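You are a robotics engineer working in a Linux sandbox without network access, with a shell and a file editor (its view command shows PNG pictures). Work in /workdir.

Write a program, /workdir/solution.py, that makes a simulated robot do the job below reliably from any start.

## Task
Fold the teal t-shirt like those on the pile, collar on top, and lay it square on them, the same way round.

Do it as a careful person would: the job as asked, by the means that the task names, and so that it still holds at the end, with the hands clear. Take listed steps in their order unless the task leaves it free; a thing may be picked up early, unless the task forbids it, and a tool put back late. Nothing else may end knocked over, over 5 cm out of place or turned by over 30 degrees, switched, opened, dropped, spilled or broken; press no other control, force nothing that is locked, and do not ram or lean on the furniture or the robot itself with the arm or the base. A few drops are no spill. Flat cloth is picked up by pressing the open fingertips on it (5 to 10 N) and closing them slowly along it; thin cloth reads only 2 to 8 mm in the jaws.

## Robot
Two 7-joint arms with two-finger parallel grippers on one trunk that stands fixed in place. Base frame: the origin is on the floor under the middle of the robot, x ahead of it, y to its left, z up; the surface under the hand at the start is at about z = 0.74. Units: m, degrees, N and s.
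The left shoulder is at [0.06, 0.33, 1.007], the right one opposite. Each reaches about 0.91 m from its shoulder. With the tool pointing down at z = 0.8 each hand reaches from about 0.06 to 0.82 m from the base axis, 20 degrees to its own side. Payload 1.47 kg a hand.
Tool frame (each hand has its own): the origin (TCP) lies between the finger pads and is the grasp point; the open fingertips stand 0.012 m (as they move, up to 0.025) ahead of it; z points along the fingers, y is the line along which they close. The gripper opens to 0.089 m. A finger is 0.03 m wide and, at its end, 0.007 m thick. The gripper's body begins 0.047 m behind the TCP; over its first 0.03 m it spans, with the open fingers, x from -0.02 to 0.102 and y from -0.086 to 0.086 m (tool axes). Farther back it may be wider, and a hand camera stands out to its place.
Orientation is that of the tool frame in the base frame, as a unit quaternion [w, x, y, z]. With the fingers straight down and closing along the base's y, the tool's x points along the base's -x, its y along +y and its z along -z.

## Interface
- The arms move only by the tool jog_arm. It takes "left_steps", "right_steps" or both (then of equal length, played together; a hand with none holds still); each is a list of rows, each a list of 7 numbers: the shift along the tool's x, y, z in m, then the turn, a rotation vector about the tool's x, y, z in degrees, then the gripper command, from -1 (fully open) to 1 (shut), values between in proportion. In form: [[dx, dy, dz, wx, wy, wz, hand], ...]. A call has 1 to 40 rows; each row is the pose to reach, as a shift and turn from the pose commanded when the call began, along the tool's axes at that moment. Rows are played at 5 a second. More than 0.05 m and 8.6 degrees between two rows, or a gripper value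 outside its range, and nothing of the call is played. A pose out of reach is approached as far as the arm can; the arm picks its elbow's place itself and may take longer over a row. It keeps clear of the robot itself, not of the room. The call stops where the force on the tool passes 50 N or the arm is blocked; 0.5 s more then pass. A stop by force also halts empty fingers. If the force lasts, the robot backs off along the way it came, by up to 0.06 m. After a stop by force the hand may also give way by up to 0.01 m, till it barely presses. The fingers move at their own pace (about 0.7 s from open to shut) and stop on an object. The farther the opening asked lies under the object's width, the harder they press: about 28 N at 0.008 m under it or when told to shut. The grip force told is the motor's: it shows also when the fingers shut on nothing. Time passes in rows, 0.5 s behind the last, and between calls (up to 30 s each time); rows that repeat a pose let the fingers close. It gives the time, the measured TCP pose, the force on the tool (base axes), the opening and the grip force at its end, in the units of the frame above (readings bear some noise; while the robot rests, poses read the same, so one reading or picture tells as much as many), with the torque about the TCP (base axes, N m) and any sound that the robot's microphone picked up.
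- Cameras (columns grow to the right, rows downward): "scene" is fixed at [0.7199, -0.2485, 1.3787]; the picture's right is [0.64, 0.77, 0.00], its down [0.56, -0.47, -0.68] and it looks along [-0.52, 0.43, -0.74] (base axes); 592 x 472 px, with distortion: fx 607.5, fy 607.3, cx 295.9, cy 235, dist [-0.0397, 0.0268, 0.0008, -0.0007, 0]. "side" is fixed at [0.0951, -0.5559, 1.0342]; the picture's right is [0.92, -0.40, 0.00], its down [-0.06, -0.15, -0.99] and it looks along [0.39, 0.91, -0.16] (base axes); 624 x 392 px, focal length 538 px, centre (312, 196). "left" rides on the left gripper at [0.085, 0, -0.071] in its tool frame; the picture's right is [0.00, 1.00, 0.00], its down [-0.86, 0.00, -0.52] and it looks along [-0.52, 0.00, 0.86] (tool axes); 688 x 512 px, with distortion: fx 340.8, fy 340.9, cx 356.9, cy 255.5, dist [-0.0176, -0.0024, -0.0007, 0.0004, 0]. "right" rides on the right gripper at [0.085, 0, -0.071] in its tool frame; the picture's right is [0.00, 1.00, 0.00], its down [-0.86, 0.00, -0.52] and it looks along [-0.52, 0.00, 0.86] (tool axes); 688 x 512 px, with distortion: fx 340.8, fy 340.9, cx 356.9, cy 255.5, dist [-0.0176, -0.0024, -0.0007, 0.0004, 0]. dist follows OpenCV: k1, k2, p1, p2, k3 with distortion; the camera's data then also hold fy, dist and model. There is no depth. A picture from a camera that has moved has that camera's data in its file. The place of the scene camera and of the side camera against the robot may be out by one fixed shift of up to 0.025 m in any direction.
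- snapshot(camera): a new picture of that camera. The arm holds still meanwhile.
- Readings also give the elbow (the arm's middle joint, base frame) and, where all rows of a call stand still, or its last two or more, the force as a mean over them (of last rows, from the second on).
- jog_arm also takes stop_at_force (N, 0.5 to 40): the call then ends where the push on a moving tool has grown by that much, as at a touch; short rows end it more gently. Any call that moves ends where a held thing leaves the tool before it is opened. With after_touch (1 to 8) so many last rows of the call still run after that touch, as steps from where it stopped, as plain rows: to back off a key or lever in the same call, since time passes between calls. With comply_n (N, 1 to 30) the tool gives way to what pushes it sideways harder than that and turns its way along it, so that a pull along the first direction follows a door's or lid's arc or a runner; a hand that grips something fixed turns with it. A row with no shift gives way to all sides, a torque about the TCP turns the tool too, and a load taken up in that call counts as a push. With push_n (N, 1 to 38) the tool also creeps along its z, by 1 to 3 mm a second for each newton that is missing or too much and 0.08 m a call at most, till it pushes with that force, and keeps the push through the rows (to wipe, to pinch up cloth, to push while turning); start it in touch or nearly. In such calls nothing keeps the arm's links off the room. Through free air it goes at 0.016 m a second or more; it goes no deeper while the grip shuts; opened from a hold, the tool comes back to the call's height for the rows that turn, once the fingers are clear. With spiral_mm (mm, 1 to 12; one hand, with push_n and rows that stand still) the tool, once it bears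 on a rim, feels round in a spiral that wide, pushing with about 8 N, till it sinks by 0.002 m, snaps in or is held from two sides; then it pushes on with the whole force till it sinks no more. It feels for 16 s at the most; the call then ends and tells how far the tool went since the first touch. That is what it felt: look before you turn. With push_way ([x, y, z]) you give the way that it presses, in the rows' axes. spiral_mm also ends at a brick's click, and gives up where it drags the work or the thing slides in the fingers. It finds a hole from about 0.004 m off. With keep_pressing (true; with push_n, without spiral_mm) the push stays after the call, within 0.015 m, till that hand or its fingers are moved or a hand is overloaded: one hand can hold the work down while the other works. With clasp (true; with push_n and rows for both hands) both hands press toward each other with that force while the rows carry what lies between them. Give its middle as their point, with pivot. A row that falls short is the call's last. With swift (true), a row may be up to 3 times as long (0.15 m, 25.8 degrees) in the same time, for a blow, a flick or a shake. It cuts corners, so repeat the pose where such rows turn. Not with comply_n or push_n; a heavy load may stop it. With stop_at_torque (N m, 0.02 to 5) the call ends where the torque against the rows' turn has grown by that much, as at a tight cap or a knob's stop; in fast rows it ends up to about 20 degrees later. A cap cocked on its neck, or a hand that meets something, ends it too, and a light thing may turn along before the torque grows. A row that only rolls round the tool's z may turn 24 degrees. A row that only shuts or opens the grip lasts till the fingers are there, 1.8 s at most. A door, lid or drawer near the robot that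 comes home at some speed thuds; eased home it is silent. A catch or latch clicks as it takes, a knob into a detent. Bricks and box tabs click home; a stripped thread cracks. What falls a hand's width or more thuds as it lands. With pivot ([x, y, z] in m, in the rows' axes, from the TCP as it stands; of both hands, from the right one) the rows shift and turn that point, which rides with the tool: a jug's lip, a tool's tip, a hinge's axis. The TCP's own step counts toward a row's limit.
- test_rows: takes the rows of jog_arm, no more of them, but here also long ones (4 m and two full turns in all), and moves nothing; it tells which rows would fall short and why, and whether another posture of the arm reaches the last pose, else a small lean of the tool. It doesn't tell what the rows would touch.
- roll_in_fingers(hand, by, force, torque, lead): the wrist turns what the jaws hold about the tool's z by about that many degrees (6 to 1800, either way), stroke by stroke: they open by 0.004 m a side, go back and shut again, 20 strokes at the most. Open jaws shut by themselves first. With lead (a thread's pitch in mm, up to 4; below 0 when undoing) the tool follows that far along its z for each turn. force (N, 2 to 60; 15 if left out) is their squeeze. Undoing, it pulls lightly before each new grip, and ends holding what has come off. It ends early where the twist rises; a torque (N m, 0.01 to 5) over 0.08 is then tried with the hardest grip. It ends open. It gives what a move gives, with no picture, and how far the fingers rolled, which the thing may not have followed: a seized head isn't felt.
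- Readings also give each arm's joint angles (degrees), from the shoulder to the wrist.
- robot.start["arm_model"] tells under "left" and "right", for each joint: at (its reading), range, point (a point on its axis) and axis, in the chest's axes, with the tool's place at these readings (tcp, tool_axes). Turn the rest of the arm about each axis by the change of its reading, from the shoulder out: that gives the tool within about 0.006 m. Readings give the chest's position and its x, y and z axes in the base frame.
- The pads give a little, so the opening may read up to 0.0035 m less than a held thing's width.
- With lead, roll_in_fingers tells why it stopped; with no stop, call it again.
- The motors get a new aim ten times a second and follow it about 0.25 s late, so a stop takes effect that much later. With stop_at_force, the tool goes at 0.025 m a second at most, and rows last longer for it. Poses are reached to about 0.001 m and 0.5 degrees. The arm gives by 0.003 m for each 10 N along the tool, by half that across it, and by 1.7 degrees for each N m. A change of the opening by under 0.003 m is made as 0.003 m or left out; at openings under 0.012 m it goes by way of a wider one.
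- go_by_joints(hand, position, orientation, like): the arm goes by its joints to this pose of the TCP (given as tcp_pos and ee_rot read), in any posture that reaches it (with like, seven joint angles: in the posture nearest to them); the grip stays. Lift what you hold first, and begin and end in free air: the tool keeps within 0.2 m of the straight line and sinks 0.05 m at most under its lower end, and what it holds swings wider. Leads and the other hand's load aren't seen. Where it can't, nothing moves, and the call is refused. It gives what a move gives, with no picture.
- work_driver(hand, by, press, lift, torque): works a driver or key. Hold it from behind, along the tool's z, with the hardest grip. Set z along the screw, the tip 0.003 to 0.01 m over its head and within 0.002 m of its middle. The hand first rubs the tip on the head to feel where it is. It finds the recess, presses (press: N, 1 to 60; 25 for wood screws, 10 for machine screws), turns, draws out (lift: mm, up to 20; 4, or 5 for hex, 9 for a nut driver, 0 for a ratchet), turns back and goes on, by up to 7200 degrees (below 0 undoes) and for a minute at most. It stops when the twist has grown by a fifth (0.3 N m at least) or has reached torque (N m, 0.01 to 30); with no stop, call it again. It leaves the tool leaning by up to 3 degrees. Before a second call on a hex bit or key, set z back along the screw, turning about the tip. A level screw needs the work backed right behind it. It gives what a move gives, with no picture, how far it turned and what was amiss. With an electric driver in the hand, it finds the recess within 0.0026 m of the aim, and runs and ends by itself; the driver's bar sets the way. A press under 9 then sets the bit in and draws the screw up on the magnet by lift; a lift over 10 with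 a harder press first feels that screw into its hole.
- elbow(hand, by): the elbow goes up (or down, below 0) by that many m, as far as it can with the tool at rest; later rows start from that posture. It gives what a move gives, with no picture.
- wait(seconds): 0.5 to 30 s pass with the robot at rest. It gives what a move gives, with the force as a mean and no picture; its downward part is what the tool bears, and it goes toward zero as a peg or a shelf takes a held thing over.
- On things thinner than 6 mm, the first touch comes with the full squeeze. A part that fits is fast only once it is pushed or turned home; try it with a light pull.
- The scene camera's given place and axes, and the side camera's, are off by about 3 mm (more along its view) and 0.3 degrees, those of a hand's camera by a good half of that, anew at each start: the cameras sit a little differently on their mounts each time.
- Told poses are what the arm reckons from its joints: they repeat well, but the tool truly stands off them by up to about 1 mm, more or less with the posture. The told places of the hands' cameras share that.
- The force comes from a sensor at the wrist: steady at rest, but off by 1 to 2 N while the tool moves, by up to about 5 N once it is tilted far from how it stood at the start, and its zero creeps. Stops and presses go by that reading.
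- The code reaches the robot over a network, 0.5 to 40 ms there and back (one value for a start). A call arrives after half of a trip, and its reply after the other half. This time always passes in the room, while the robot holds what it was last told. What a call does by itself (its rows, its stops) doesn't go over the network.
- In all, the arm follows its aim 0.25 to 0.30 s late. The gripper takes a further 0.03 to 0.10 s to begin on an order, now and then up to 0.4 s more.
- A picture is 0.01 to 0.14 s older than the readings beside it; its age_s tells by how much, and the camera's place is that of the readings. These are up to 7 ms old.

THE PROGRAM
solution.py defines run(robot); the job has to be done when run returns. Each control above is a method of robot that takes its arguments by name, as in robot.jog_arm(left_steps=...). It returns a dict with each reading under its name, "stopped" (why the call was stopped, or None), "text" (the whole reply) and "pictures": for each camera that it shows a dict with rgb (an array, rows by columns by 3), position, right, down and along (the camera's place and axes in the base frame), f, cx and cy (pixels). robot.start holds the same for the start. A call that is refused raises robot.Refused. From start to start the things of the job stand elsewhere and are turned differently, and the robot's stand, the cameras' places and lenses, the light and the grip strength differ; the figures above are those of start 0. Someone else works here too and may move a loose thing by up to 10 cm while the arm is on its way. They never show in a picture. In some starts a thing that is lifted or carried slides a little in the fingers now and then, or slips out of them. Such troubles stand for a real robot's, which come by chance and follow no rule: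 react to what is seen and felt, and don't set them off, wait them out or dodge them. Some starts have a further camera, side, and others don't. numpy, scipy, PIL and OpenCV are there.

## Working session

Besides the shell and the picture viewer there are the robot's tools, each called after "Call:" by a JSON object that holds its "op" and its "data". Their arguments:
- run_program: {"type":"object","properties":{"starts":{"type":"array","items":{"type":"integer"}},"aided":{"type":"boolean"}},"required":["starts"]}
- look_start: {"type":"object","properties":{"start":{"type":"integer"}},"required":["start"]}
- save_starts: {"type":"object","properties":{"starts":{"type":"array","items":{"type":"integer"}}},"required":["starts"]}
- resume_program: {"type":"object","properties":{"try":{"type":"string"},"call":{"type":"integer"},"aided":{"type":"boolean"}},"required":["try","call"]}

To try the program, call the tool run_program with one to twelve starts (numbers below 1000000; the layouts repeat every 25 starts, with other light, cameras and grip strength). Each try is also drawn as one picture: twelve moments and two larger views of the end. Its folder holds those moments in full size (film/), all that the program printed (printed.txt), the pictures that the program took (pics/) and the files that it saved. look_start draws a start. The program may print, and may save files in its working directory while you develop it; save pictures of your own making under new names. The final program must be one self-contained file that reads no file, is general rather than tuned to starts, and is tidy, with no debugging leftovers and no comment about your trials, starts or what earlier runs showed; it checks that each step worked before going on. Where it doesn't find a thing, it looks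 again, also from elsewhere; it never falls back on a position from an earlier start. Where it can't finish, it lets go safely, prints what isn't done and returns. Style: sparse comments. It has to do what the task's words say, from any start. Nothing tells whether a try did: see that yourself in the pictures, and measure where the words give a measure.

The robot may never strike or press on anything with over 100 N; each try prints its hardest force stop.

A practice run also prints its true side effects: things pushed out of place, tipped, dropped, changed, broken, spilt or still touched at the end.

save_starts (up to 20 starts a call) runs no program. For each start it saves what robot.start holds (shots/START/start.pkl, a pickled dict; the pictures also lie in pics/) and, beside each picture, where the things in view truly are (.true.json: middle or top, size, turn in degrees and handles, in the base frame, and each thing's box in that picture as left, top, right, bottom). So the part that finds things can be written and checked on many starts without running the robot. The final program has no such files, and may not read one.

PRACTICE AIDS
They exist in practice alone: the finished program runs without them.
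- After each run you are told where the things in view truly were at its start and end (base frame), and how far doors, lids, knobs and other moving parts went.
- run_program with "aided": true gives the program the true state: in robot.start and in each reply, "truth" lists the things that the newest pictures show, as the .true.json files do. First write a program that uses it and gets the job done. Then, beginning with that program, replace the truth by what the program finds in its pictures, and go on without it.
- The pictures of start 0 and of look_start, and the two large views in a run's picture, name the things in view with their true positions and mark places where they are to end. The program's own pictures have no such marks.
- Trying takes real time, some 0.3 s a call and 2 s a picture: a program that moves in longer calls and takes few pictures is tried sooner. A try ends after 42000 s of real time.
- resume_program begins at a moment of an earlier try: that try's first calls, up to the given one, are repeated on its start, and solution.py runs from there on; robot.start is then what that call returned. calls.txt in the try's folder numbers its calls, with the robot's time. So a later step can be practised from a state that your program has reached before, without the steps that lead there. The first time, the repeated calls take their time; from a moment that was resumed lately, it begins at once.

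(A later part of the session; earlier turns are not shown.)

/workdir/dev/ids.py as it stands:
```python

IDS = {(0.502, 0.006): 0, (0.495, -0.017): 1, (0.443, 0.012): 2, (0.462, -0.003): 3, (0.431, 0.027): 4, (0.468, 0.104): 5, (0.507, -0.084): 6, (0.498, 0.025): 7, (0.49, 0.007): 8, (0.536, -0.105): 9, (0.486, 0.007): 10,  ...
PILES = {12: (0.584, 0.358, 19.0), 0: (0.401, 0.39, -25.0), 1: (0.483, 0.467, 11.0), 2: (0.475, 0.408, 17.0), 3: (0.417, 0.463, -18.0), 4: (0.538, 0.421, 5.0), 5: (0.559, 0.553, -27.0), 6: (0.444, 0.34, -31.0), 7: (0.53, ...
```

```bash
cd /workdir/dev; cat p_job.py
```

```text
# ---------------------------------------------------------------- the job

def by_ends(centre, line, tilt=0.0, opening=0.0):
    """Both hands on a crease: the left at the hem, the right at the shoulder."""
    half = heading(line) * (GRIP_U[1] - GRIP_U[0]) / 2
    return {'left': tool(centre - half, line, 180, 0, tilt, opening), 'right': tool(centre + half, line, 0, 0, tilt, opening)}


def crease_frame(shirt, side):
    hem, shoulder = (shirt.at(u, side * crease(u, side)) for u in GRIP_U)
    return Frame([*(hem + shoulder)[:2] / 2, TABLE], np.degrees(np.arctan2(*(shoulder - hem)[1::-1])))


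def by_middle(grips, centre, line, tilts=(0, 0), opening=0.0):
    """Both hands on the strip's fold; `grips` gives each one's place along it and its height."""
    return {h: tool(Frame(centre, line).at(grips[h][0], 0, grips[h][1]), line, 180, lean, tilt, opening)
            for h, lean, tilt in zip(HANDS, LEANS, tilts)}


def laying(pile, grips):
    """Stops that lay the hanging shirt on the pile. The right hand tilts as far as its reach demands."""
    for tilt, short in ((25, 0), (40, 0), (55, 0), (65, 0), (65, 0.007), (70, 0.012)):
        stops = [by_middle(grips, pile.at(u - part * short, V0 - part * short, z), pile.angle + 90, (left, right + part * (tilt - right)))
                 for u, z, part, left, right in LAY]
        if all(right_arm_reaches(stop['right']) for stop in stops):
            return stops


def over(pile):
    return {'left': tool(pile.at(0, -0.06, 0.23), pile.angle + 90, 180, -20, opening=WIDE_OPEN)}


def pile_frame(mark):
    """The top of a pile of folded shirts, from the print on it."""
    angle = mark.angle - 1.3
    return Frame(Frame(mark.origin, angle).at(-FOLDED_PRINT_U, -0.002, PRINT_DEPTH), angle)


class Job:
    def __init__(self, robot):
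        self.arms = Arms(robot)
        self.outlines = [Outline(folds) for folds in range(3)]
        self.trail = []
        self.drawn = 0.0

    def views(self, z=TABLE + 0.005):
        return [View(self.arms.picture(hand), z) for hand in HANDS]

    def survey(self, x=0.355, y=0.06):
        return {'left': tool((x, y + 0.21, 1.17), 0, opening=WIDE_OPEN), 'right': tool((x, y - 0.21, 1.17), 0, opening=WIDE_OPEN)}

    def recognise(self, guesses):
        views = self.views()
        guesses = guesses + [Frame(p.at(-PRINT_U), p.angle) for view in views for p in view.prints()]
        best = (0.04, None, None)
        for guess in guesses:
            for folds, outline in enumerate(self.outlines):
                frame = outline.fit(views, guess)
                misfit = outline.misfit(views, frame, 0.015)
                if misfit < best[0]:
                    best = (misfit, folds, frame)
        note(self, 'recognise', best)
        return best[1:]

    def find_shirt(self, expected):
        """Returns the number of sides that are folded under, and the shirt's frame."""
        if expected:
            over = expected.at(FOLD_U, z=0.30)
            self.arms.go([{'left': tool(over - 0.155 * expected.u, expected.angle, 180, -15, opening=WIDE_OPEN),
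                           'right': tool(over + 0.155 * expected.u, expected.angle, 0, 15, opening=WIDE_OPEN)}], 0.045)
            folds, shirt = self.recognise([expected])
            if shirt:
                return folds, shirt
        for place in ((0.355, 0.06), (0.42, -0.05), (0.32, 0.15)):
            self.arms.go([self.survey(*place)], 0.045)
            folds, shirt = self.recognise([])
            if shirt:
                return folds, shirt
        raise Trouble('the shirt is not to be seen lying flat')

    def take(self, stop, folds, shirt):
        """Pinches the shirt at `stop` if it still lies where it was seen; otherwise leaves it."""
        arms = self.arms
        there = arms.go([stop], 0.025)
        views = self.views(TABLE + 0.005 + 0.003 * folds)
        unmoved = self.outlines[folds].misfit(views, shirt, 0.012) < 0.03
        note(self, 'low', self.outlines[folds].misfit(views, shirt, 0.012), [view.yellow_at(shirt.at(PRINT_U)) for view in views])
        if there and unmoved and (folds < 2 or any(view.yellow_at(shirt.at(PRINT_U)) for view in views)):
            arms.pinch()
            note(self, 'pinched')
            if arms.holding():
                return True
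        arms.let_go()
        return False

    def carry(self, stops, step, turn=7.5):
        done = self.arms.go(stops, step, turn)
        note(self, 'carry', done)
        if not (done and self.arms.holding()):
            raise Trouble('the shirt could not be carried')

    def fold_first_side(self, shirt):
        line = crease_frame(shirt, -1)
        above = by_ends(line.at(z=0.12), line.angle, opening=WIDE_OPEN)
        self.arms.swing('right', above['right'], [-16, 51, 40, 79, -34, 63, -150])
        self.arms.swing('left', above['left'], [28, 23, 31, 129, -22, 33, 75])
        self.arms.go([by_ends(line.at(z=0.05), line.angle, opening=0.05)])
        if not self.take(by_ends(line.at(z=0.008), line.angle, opening=0.05), 0, shirt):
            return None

        middle = shirt.at(FOLD_U)[1]
        y, turn_y = middle - np.clip(middle, -0.03, 0.03), min(middle, 0.01)
        start, end = line.angle, -90 + line.angle - shirt.angle
        x, y0 = line.origin[:2]
        path = [(x - 0.005, y0 + 0.02, 0.09, 0, 0), ((x + 0.44) / 2 - 0.01, (y0 + 0.07 + turn_y) / 2, 0.2, 0.08, 0),
                (0.45, turn_y, 0.29, 0.25, 0), (0.45, turn_y, 0.35, 0.4, 0), (0.465, turn_y, 0.36, 0.52, 0),
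                (0.50, (y + turn_y) / 2, 0.36, 0.68, 0), (0.55, y, 0.36, 0.84, -10), (0.62, y, 0.36, 1, -20),
                (0.71, y, 0.35, 1, -30)]
        self.carry([by_ends(np.array([px, py, TABLE + z]), start + part * (end - start), tilt)
                    for px, py, z, part, tilt in path], 0.035)
        edge = Frame((0.37, y, TABLE), end)
        self.carry([by_ends(edge.at(0, v, z), end, tilt) for v, z, tilt in
                    ((0.34, 0.335, -30), (0.19, 0.16, -25), (0.04, 0.02, -15), (0.02, 0.008, -15))], 0.025)
        self.release(edge, -1)
        return Frame(Frame(edge.origin, -90).at(-sum(GRIP_U) / 2, sum(CREASE_V) / 2), -90)

    def fold_second_side(self, shirt):
        line = crease_frame(shirt, 1)
        self.arms.go([by_ends(line.at(z=0.06), line.angle, opening=0.05)], 0.045)
        if not self.take(by_ends(line.at(z=0.009), line.angle, opening=0.05), 1, shirt):
            return None
        path = [(-0.01, 0.035, 0), (-0.045, 0.09, 0), (-0.09, 0.138, 0), *[(-0.135, 0.15, 0)] * 3, (-0.12, 0.132, 0),
                (-0.04, 0.06, 10), (0, 0.018, 15), (0.015, 0.009, 15)]
        self.carry([by_ends(line.at(0, v, z), line.angle, tilt) for v, z, tilt in path], 0.02)
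        self.release(Frame(line.at(v=0.035), line.angle), 1)
        return Frame(shirt.at(v=0.035), shirt.angle)

    def release(self, edge, side):
        """Opens the hands and sweeps them outward, which lays the pinched ridge down as the edge."""
        self.arms.go([by_ends(edge.at(0, side * v, z), edge.angle, side * tilt, opening) for v, z, tilt, opening in
                      ((-0.02, 0.01, 15, 0.025), (0.015, 0.025, 10, 0.025), (0, 0.08, 0, 0.05))])
        note(self, 'released')

    def sight_pile(self, x, y, shirt):
        """The left camera's place over (x, y), and the print that it sees there beside the shirt."""
        self.arms.go([{'left': tool((x, y, 1.04), 90, 0, 10, opening=WIDE_OPEN)}], 0.045)
        view = View(self.arms.picture('left'), TABLE + 0.03)
        return view.eye, next((p for p in view.prints() if distance(p.origin, shirt.at(PRINT_U)) > 0.15), None)

    def find_pile(self, shirt, guess=(0.47, 0.40)):
        """The pile's frame, at the middle of its top. Its print is sighted from two places."""
        for x, y in (guess, (0.50, 0.55), (0.62, 0.30), (0.38, 0.25)):
            eye, first = self.sight_pile(x, y, shirt)
            if not first:
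                continue
            other, second = self.sight_pile(max(first.origin[0], x) + 0.12, first.origin[1], shirt)
            if not second or distance(first.origin, second.origin) > 0.03:
                continue
            rays = np.array([first.origin - eye, other - second.origin]).T
            seen = eye + np.linalg.lstsq(rays, other - eye, rcond=None)[0][0] * rays[:, 0]
            top = TABLE + FOLDED_HEIGHT * max(round((seen[2] + PRINT_DEPTH - TABLE) / FOLDED_HEIGHT), 1)
            spot = np.mean([e + (p.origin - e) * (top - PRINT_DEPTH - e[2]) / (p.origin[2] - e[2])
                            for e, p in ((eye, first), (other, second))], axis=0)
            note(self, 'pile', seen, pile_frame(Frame(spot, second.angle)))
            return pile_frame(Frame(spot, second.angle))
        raise Trouble('the pile is not to be seen')

    def slide_pile(self, pile, by):
        """Pushes the pile along its v with the left fingertips, low on its side."""
        side = -np.sign(by)

        def beside(gap, z):
            tips = [*pile.at(0, side * (FOLDED_SIZE[1] / 2 + 0.008 + gap))[:2], TABLE + z]
            return {'left': tool(tips, pile.angle + 90, 0, side * 10, opening=WIDE_OPEN)}

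        self.arms.swing('left', beside(0.035, 0.18)['left'], [22, 27, -52, 90, 30, 80, -117])
        note(self, 'beside')
        if self.arms.go([beside(0.035, 0.007)], 0.03):
            self.arms.go([beside(0, 0.007), beside(-abs(by), 0.007)], 0.012)
        note(self, 'pushed')
        self.arms.go([beside(0.035 - abs(by), 0.015), beside(0.035 - abs(by), 0.18)])

    def pile_in_reach(self, shirt):
        """Finds the pile, and draws it nearer if the right hand could not lay the shirt on it."""
        pile = self.find_pile(shirt)
        grips = {'left': (GRIP_V[0], 0), 'right': (0.005 - GRIP_V[1], 0.006)}
        for _ in range(3):
            by = next(by for by in np.arange(0, 0.5, 0.01) if laying(Frame(pile.at(0.002, 0.002 - by), pile.angle), grips))
            if not by:
                return pile
            self.slide_pile(pile, -by - 0.025)
            before, pile = pile, self.find_pile(shirt, pile.at(0, -by)[:2])
            self.drawn += pile.local(before.origin)[1]
        raise Trouble('the pile is out of reach')

    def pile_now(self, pile):
        """The pile's frame as the hands' cameras see it past the hanging shirt, if they do."""
        views = self.views(pile.origin[2] - PRINT_DEPTH)
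        for seen in (pile_frame(mark) for view in views for mark in view.prints()):
            if distance(seen.origin, pile.origin) < 0.15:
                return seen
        return pile if any(view.yellow_at(pile.at(FOLDED_PRINT_U)) for view in views) else None

    def lift_by_middle(self, shirt):
        """Pinches the strip across its middle. Returns where the hands hold it, or None."""
        arms = self.arms
        fold = Frame([*shirt.at(FOLD_U)[:2], TABLE], shirt.angle + 90)
        grips = {'left': (GRIP_V[0], 0), 'right': (-GRIP_V[1], RIGHT_UP())}
        arms.swing('left', tool(fold.at(0.11, 0.15, 0.21), 0, 180, opening=WIDE_OPEN), [30, 35, 0, 90, 0, 60, 20])
        above = by_middle(grips, fold.at(z=0.12), fold.angle, opening=WIDE_OPEN)
        arms.swing('right', above['right'], [11, 23, 40, 135, -99, 42, 133])
        arms.go([above, by_middle(grips, fold.at(z=0.06), fold.angle, opening=W3)], 0.045)
        low = by_middle(grips, fold.at(z=0.0085), fold.angle, opening=W3)
        low['right'] = (low['right'][0] + SKEW * fold.v, *low['right'][1:])
        if not self.take(low, 2, shirt):
            return None
        grips = {h: (fold.local(arms.tips(h))[0], arms.tips(h)[2] - arms.tips('left')[2]) for h in HANDS}
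        note(self, 'grips', grips)
        grips['right'] = (grips['right'][0] - TENSION, grips['right'][1])
        self.carry([by_middle(grips, fold.at(z=0.12), fold.angle, (5, 5)),
                    by_middle(grips, fold.at(0.01, 0.02, 0.24), fold.angle, (10, 10))], 0.025)
        note(self, 'pic hang')
        return grips

    def lay_on_pile(self, pile, grips):
        arms = self.arms
        y0, y1 = arms.tips('left')[1], pile.at(0.10)[1] - 0.1
        near = [by_middle(grips, (x, y0 + part * (y1 - y0), 1.03), angle, tilts) for x, part, angle, tilts in
                ((0.53, 0.3, 15, (10, 10)), (0.56, 0.55, 40, (12, 15)), (0.56, 0.7, min(pile.angle + 90, 75), (15, 20)))]
        self.carry(near, 0.03, 6)
        note(self, 'pic mid')
        for _ in range(4):
            stops = laying(pile, grips)
            if not stops:
                raise Trouble('the pile has been moved out of reach')
            self.carry(stops[:1], 0.025, 6)
            seen = self.pile_now(pile)
            note(self, 'pile now', seen)
            if not seen:
                self.carry(near[-1:], 0.025, 6)
                seen = self.pile_now(pile)
            if seen and distance(seen.origin, pile.origin) < 0.012 and abs(seen.angle - pile.angle) < 6:
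                break
            pile = seen or pile
        else:
            raise Trouble('the pile is not to be seen')
        note(self, 'pic over')
        self.carry(stops, LAY_STEP, 6)
        note(self, 'pic laid')
        u, z = LAY[-1][:2]
        arms.go([by_middle(grips, pile.at(u + du, V0, z + dz), pile.angle + 90, tilts, opening) for du, dz, tilts, opening in
                 ((0, 0.002, LAY[-1][3:], 0.03), (-0.035, 0.012, (8, 12), 0.035), (-0.03, 0.08, (5, 12), 0.04))], 0.03)
        self.trail = []
        arms.go([{'right': tool((0.42, 0.1, 0.95), -90, 0, 10), 'left': tool(pile.at(-0.05, 0.08, 0.18), pile.angle + 90, 180, opening=WIDE_OPEN)},
                 {'right': tool((0.40, -0.2, 0.95), -90), **over(pile)}], 0.045, 8.4)
        note(self, 'pic end')
        return pile

    def run(self):
        expected = None
        for _ in range(6):
            folds, shirt = self.find_shirt(expected)
            if folds == 0:
                expected = self.fold_first_side(shirt)
            elif folds == 1:
                expected = self.fold_second_side(shirt) or shirt
            else:
                pile = self.pile_in_reach(shirt)
                grips = self.lift_by_middle(shirt)
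                if grips:
                    break
        else:
            raise Trouble('the shirt could not be folded')
        pile = self.lay_on_pile(pile, grips)
        trial(self, pile)


def run(robot):
    job = Job(robot)
    setup(job)
    try:
        job.run()
    except Trouble as trouble:
        print('Not done:', trouble)
```

View /workdir/my/res_end.png

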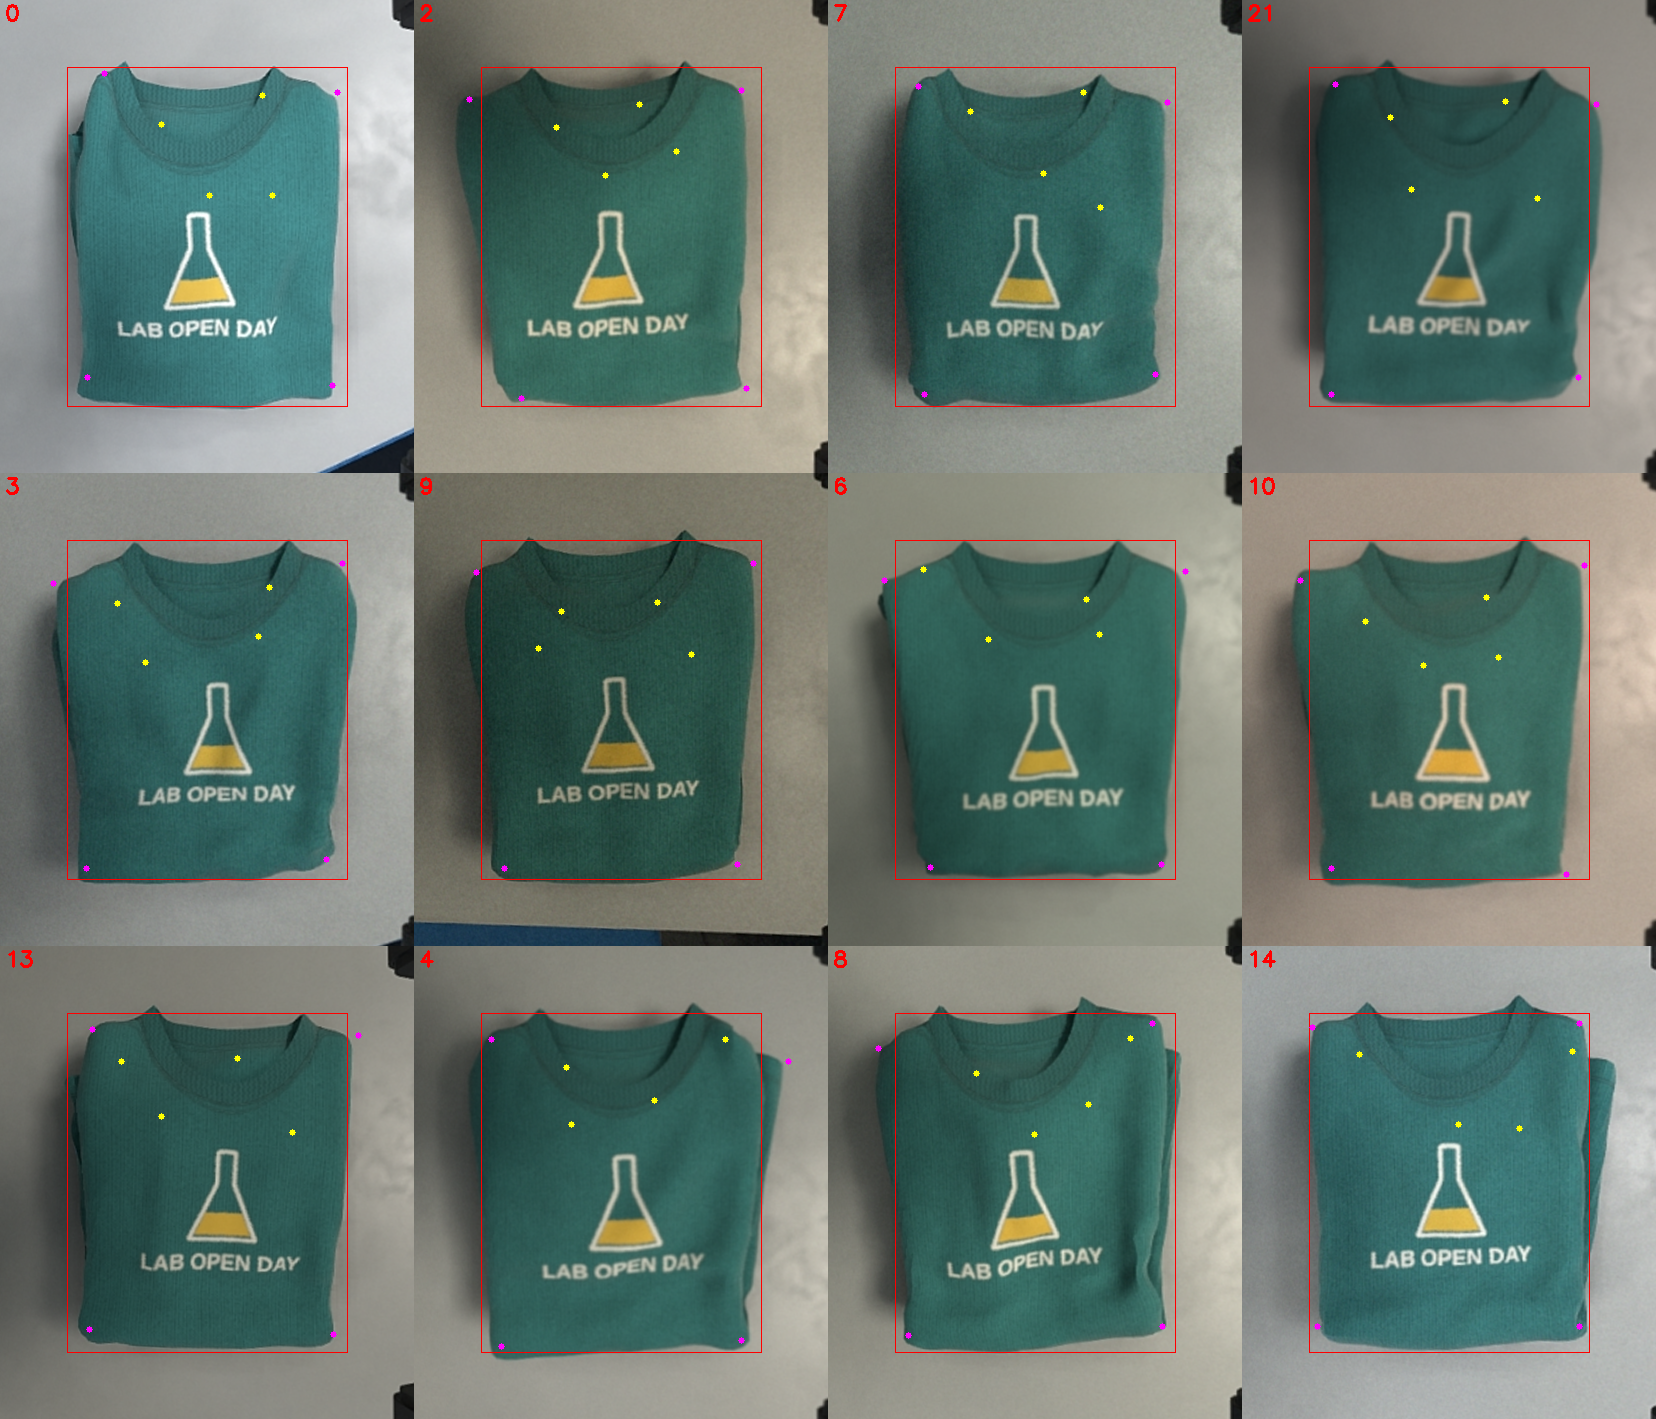

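View /workdir/my/res_end2.png

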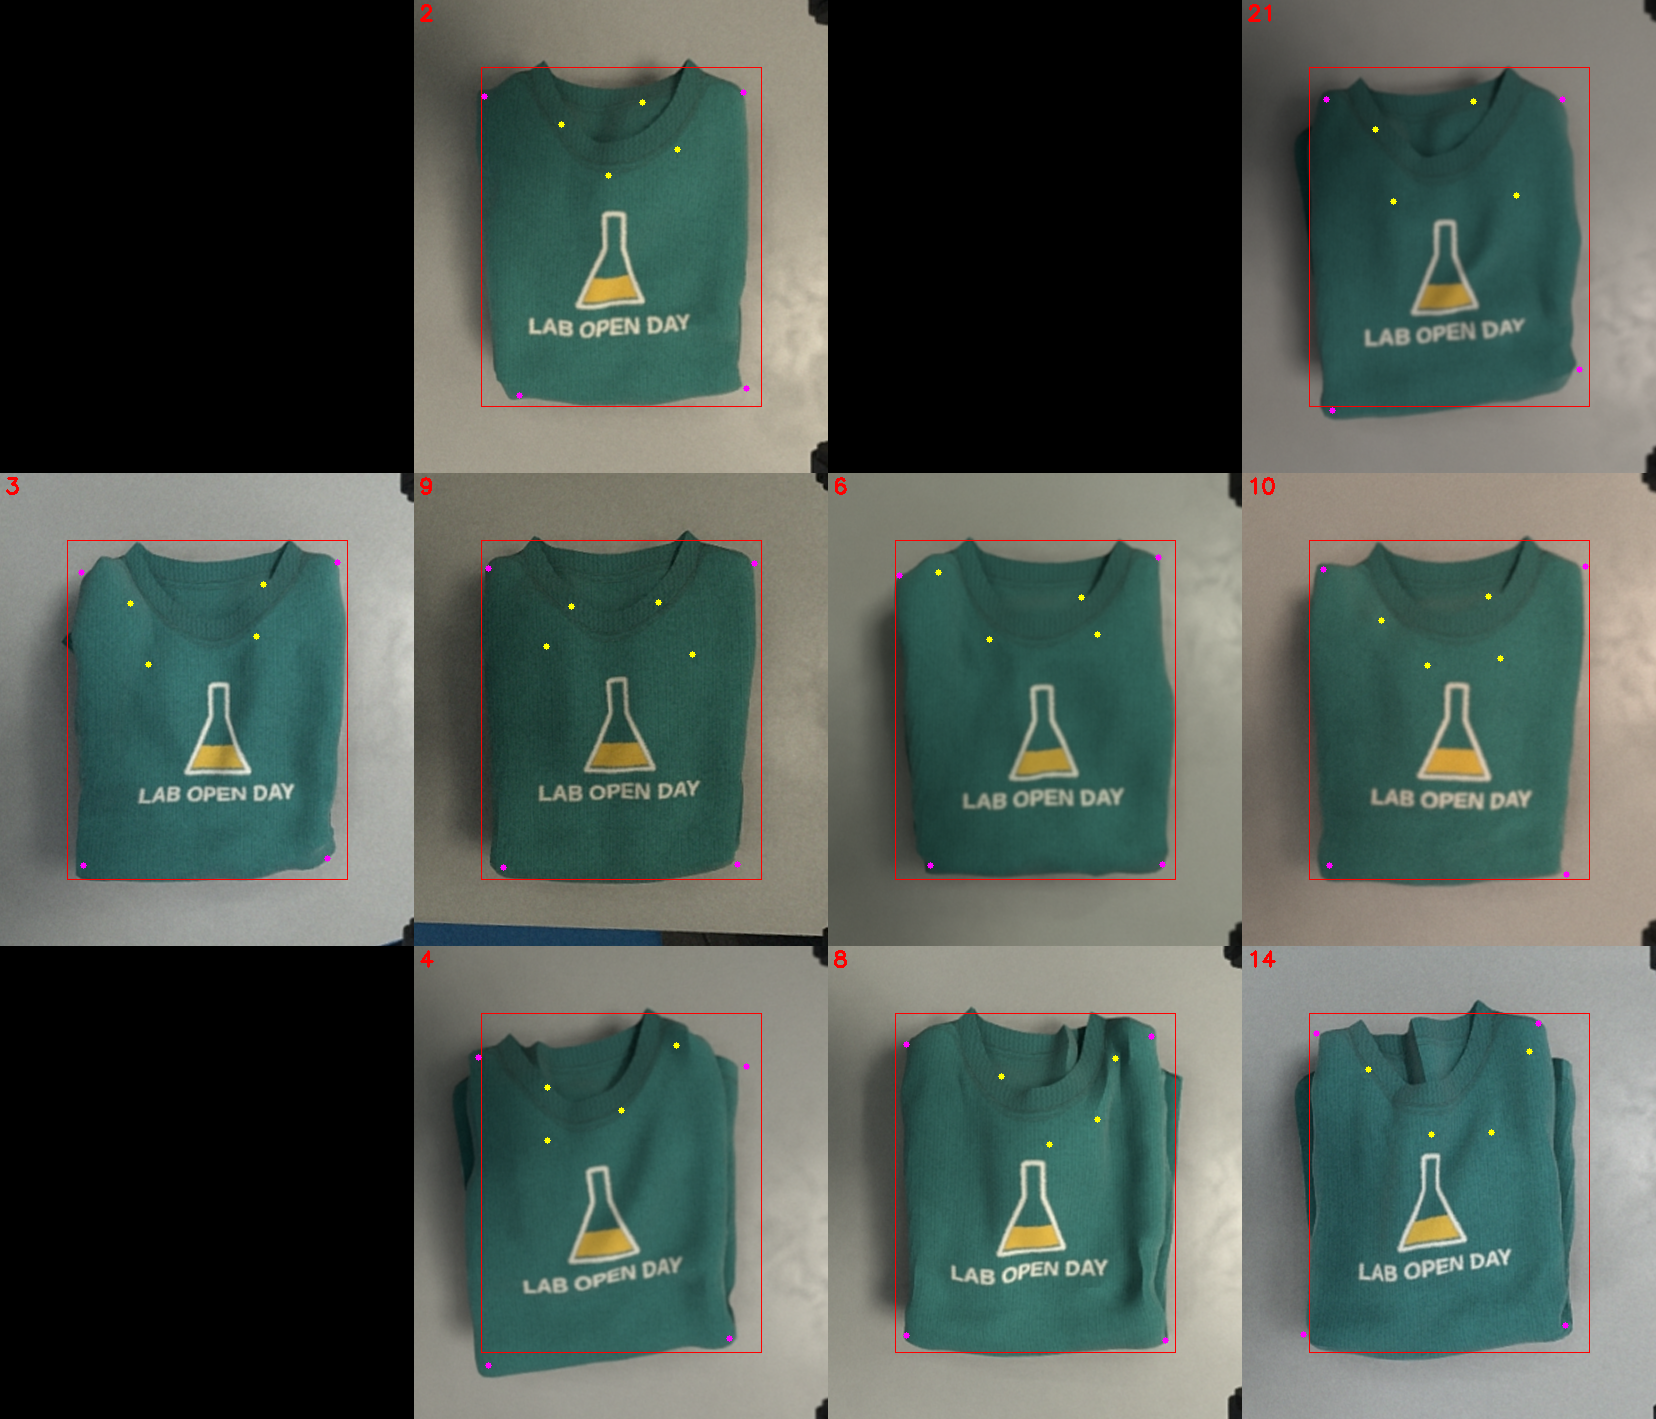

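```bash
cd /workdir; ls; ls runs 2>/dev/null | tail -5; cat dev/res.py; cat dev/mock.py; cat dev/off.py
```

```text
__pycache__
dev
my
pics
runs
shots
solution.py
start0
016_start4
016_start6
016_start7
016_start8
016_start9
exec(open('/workdir/dev/off.py').read()); exec(open('/workdir/dev/ids.py').read())
import re
run=sys.argv[1]; tag=sys.argv[2]; starts=[int(s) for s in sys.argv[3:]]; ims=[]
for s in starts:
    d=f'/workdir/runs/{run}_start{s}'; t=open(d+'/log.txt').read()
    px,py,pa=PILES[s%25]
    if 'pushed' in t:
        px,py,_,pa=map(float,re.findall(r'^pile  .*?F\((.*?)\)',t,re.M)[-1].split())
    a=np.radians(pa); M=np.array([[np.cos(a),np.sin(a)],[-np.sin(a),np.cos(a)]])
    m=re.findall(r'truth %s (.*)'%tag,t)
    ops=re.findall(r'^(pinched|carry).*?o(0\.\d+) .*?o(0\.\d+)',t,re.M)
    if tag=='end': print(s,t.split('\n')[0][8:],' '.join('%.1f/%.1f'%(float(l)*1e3,float(r)*1e3) for _,l,r in (ops[-5],ops[-1])),re.findall(r'^(?:flare|then).*?\] \(\S+ (.*?)\)',t,re.M))
    if not m: ims.append(np.zeros((473,414,3),np.uint8)); continue
    T=json.loads(m[-1]); L=lambda P:np.round((np.array(P)[...,:2]-[px,py])@M.T*1000).astype(int).tolist()
    print('    corners',sorted(L(T['corners'])),'own',L(T['own_corners']),'neck',L(T['neck']),'top',T['top_z'])
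    im,px_=rectf(loadpic(d+f'/{tag}_left.png'),(px,py),pa,0.795,(-0.16,0.16,-0.14,0.14),1480)
    cv2.rectangle(im,px_(0.1145,0.0945),px_(-0.1145,-0.0945),(0,0,255),1)
    for c in L(T['corners']): cv2.circle(im,px_(c[0]/1e3,c[1]/1e3),3,(255,0,255),-1)
    for c in L(T['own_corners']): cv2.circle(im,px_(c[0]/1e3,c[1]/1e3),3,(0,255,255),-1)
    cv2.putText(im,str(s),(5,20),0,0.7,(0,0,255),2); ims.append(im)
while len(ims)%4: ims.append(ims[0]*0)
cv2.imwrite(f'/workdir/my/res_{tag}.png',np.vstack([np.hstack(ims[i:i+4]) for i in range(0,len(ims),4)]))
import os,sys,types
exec(open('/workdir/dev/off.py').read()); exec(open('/workdir/dev/ids.py').read())
os.makedirs('/tmp/mock',exist_ok=True); os.chdir('/tmp/mock')
S={}; exec(open('/workdir/solution.py').read(),S); Frame=S['Frame']
hem,a=shirt_truth(0)
TS,_=rectf(loadpic('/workdir/runs/011_start0/s_right.png'),hem,a,0.744,(-0.01,0.46,-0.27,0.27),1000)
TP,_=rectf(loadpic('/workdir/runs/011_start0/p_left.png'),PILES[0][:2],PILES[0][2],0.772,(-0.115,0.115,-0.09,0.09),1000)
class Mock:
    class Refused(Exception): pass
    def __init__(s,k,events=None):
        s.start=dict(start(k)); s.r={x:v for x,v in s.start.items() if x!='pictures'}
        h,a=shirt_truth(k); s.shirt=Frame([*h[:2],0.744],a); s.folds=0; s.pile=Frame([*PILES.get(k,(0.45,0.3,0))[:2],0.772],PILES.get(k,(0,0,0))[2])
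        s.O=[S['Outline'](i) for i in range(3)]; s.n=0; s.events=events or {}; s.held=False; s.packet=None
    def P(s,h): return np.array(s.r[h+'_tcp_pos']),Rot.from_quat(np.roll(s.r[h+'_ee_rot'],-1))
    def tip(s,h): p,r=s.P(h); return p+r.apply([0,0,0.025])
    def tick(s):
        s.n+=1
        if s.n in s.events: s.events[s.n](s)
        s.r=dict(s.r,clock=float(s.n),stopped=None,text='clock')
    def jog_arm(s,left_steps=None,right_steps=None,**kw):
        s.tick()
        if left_steps and right_steps: assert len(left_steps)==len(right_steps)
        for h,rows in (('left',left_steps),('right',right_steps)):
            if not rows: continue
            assert 1<=len(rows)<=40
            R=np.array([[0]*7]+rows); assert np.linalg.norm(np.diff(R[:,:3],axis=0),axis=1).max()<=0.05; assert abs(R[:,6]).max()<=1
            rr=Rot.from_rotvec(R[:,3:6],degrees=True); assert np.degrees((rr[:-1].inv()*rr[1:]).magnitude()).max()<=8.6
            p,r=s.P(h); p=p+r.apply(R[-1,:3]); r=r*rr[-1]; w=(1-R[-1,6])/2*0.089
            if s.held and R[1:,6].min()<0.9 and h=='left':
                s.held=False; l,g=s.tip('left'),s.tip('right'); ang=np.degrees(np.arctan2(*(g-l)[1::-1])); c=(l+g)/2; c[2]=0.744
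                d=np.degrees(np.arctan2(S['CREASE_V'][0]-S['CREASE_V'][1],0.38)); V=sum(S['CREASE_V'])/2
                if s.folds==0: s.shirt=Frame(Frame(c,ang-d).at(-0.21,V-0.02),ang-d)
                if s.folds==1: s.shirt=Frame(Frame(c,ang+d).at(-0.21,-V+0.02),ang+d)
                if s.folds==2: s.packet=Frame(Frame([*c[:2],0.793],ang+90).at(0.085),ang+90)
                s.folds+=1
            if h=='left' and not s.held and s.folds>=2 and (p+r.apply([0,0,0.012]))[2]<0.749:
                v=s.pile.local(p+r.apply([0,0,0.012]))[1]; v0=s.pile.local(s.tip('left'))[1]; d=np.sign(v0)*min(v*np.sign(v0)-0.1025,0); s.pile=Frame(s.pile.at(0,d),s.pile.angle)
                if s.packet: s.packet=Frame(s.packet.at(0,d),s.packet.angle)
            if 'push_n' in kw and w==0: s.held=True
            s.r[h+'_tcp_pos']=p.tolist(); s.r[h+'_ee_rot']=np.roll(r.as_quat(),1).tolist(); s.r[h+'_opening']=max(w,0.005 if s.held else 0)
        return s.r
    def go_by_joints(s,hand,position,orientation,like=None):
        s.tick(); s.r[hand+'_tcp_pos']=position; s.r[hand+'_ee_rot']=orientation; return s.r
    def test_rows(s,**k): return {'text':'every row is in reach'}
    def snapshot(s,camera):
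        if camera not in ('left','right'): raise s.Refused()
        p,r=s.P(camera); e=p+r.apply([0.085,0,-0.071]); ax=[r.apply(x) for x in ([0,1,0],[-0.856,0,-0.517],[-0.517,0,0.856])]
        c,w=np.meshgrid(np.arange(688),np.arange(512)); d=((c-344)/340)[...,None]*ax[0]+((w-256)/340)[...,None]*ax[1]+ax[2]
        img=np.full((512,688,3),170,np.uint8)
        def paint(F,T,u1,v1,O=None):
            X=e+d*((F.origin[2]-e[2])/np.minimum(d[...,2],-1e-3))[...,None]; uv=F.local(X)
            i,j=(u1-uv[...,0])*1000,(v1-uv[...,1])*1000; m=(i>0)&(i<T.shape[0]-1)&(j>0)&(j<T.shape[1]-1)
            if O: m&=O.beyond(F,X)<0
            img[m]=cv2.remap(T,j.astype(np.float32),i.astype(np.float32),cv2.INTER_LINEAR)[m][:,::-1]
        if s.folds<3 and not s.held: paint(s.shirt,TS,0.46,0.27,s.O[s.folds])
        paint(s.pile,TP,0.115,0.09)
        if s.packet: paint(s.packet,TP,0.115,0.09)
        return dict(s.r,pictures={camera:dict(rgb=img,position=e,right=ax[0],down=ax[1],along=ax[2],f=340.,cx=344.,cy=256.)})
def go(k,events=None):
    m=Mock(k,events); S['run'](m)
    print(k,'calls',m.n,'folds',m.folds,'pile',np.round(m.pile.origin,3),'packet',m.packet and (np.round(m.pile.local(m.packet.origin),4),round((m.packet.angle-m.pile.angle+180)%360-180,1)))
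if __name__=='__main__':
    for k in map(int,sys.argv[1:]): go(k)
import pickle, json, glob, sys, os
exec(open('/workdir/dev/lib.py').read()); exec(open('/workdir/dev/vis.py').read())
def start(s): return pickle.load(open(f'/workdir/shots/{s}/start.pkl','rb'))
def truth(s):
    out={}
    for f in glob.glob(f'/workdir/shots/{s}/pics/*.true.json'):
        for t in json.load(open(f))['things']:
            out[t['name']+('' if 'folded' not in t['name'] else str(t['centre'][2]))]=t
    return out
def loadpic(f):
    p={k:(np.array(v) if isinstance(v,list) else v) for k,v in json.load(open(f[:-4]+'.json')).items()}
    p['rgb']=np.ascontiguousarray(cv2.imread(f)[:,:,::-1]); return p
def rect(f,z=0.745,box=(0.15,0.75,-0.35,0.35),scale=1500,grid=0.05):
    p=loadpic(f) if isinstance(f,str) else f
    gx,gy=np.meshgrid(np.arange(box[1],box[0],-1/scale),np.arange(box[3],box[2],-1/scale),indexing='ij')
    u,v=project(p,np.dstack([gx,gy,np.full_like(gx,z)]))
    im=cv2.remap(p['rgb'],u.astype(np.float32),v.astype(np.float32),cv2.INTER_CUBIC)[:,:,::-1].copy()
    for x in np.arange(np.ceil(box[0]/grid)*grid,box[1],grid):
        r=int((box[1]-x)*scale); cv2.putText(im,'%.2f'%x,(0,r),0,0.45,(0,0,255))
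        for y in np.arange(np.ceil(box[2]/grid)*grid,box[3],grid):
            c=int((box[3]-y)*scale); cv2.drawMarker(im,(c,r),(0,0,255),cv2.MARKER_CROSS,7)
    for y in np.arange(np.ceil(box[2]/grid)*grid,box[3],grid):
        cv2.putText(im,'%.2f'%y,(int((box[3]-y)*scale)-15,12),0,0.45,(0,0,255))
    return im
def rectf(p,c,ang,z,box=(-0.17,0.17,-0.17,0.17),scale=1400):
    a_=np.radians(ang); u=np.array([np.cos(a_),np.sin(a_),0]); v=np.array([-u[1],u[0],0])
    a,b=np.meshgrid(box[1]-np.arange(int((box[1]-box[0])*scale))/scale,box[3]-np.arange(int((box[3]-box[2])*scale))/scale,indexing='ij')
    U,V=project(p,np.array([c[0],c[1],z])+a[...,None]*u+b[...,None]*v)
    im=cv2.remap(p['rgb'],U.astype(np.float32),V.astype(np.float32),cv2.INTER_CUBIC)[:,:,::-1].copy()
    return im,(lambda uu,vv:(int(round((box[3]-vv)*scale)),int(round((box[1]-uu)*scale))))
def shirt_truth(s):
    sh=truth(s)['teal t-shirt']; c=np.array(sh['own_corners']); hem=(c[0]+c[1])/2; u=np.array(sh['neck'])-hem
    return hem,np.degrees(np.arctan2(u[1],u[0]))
```

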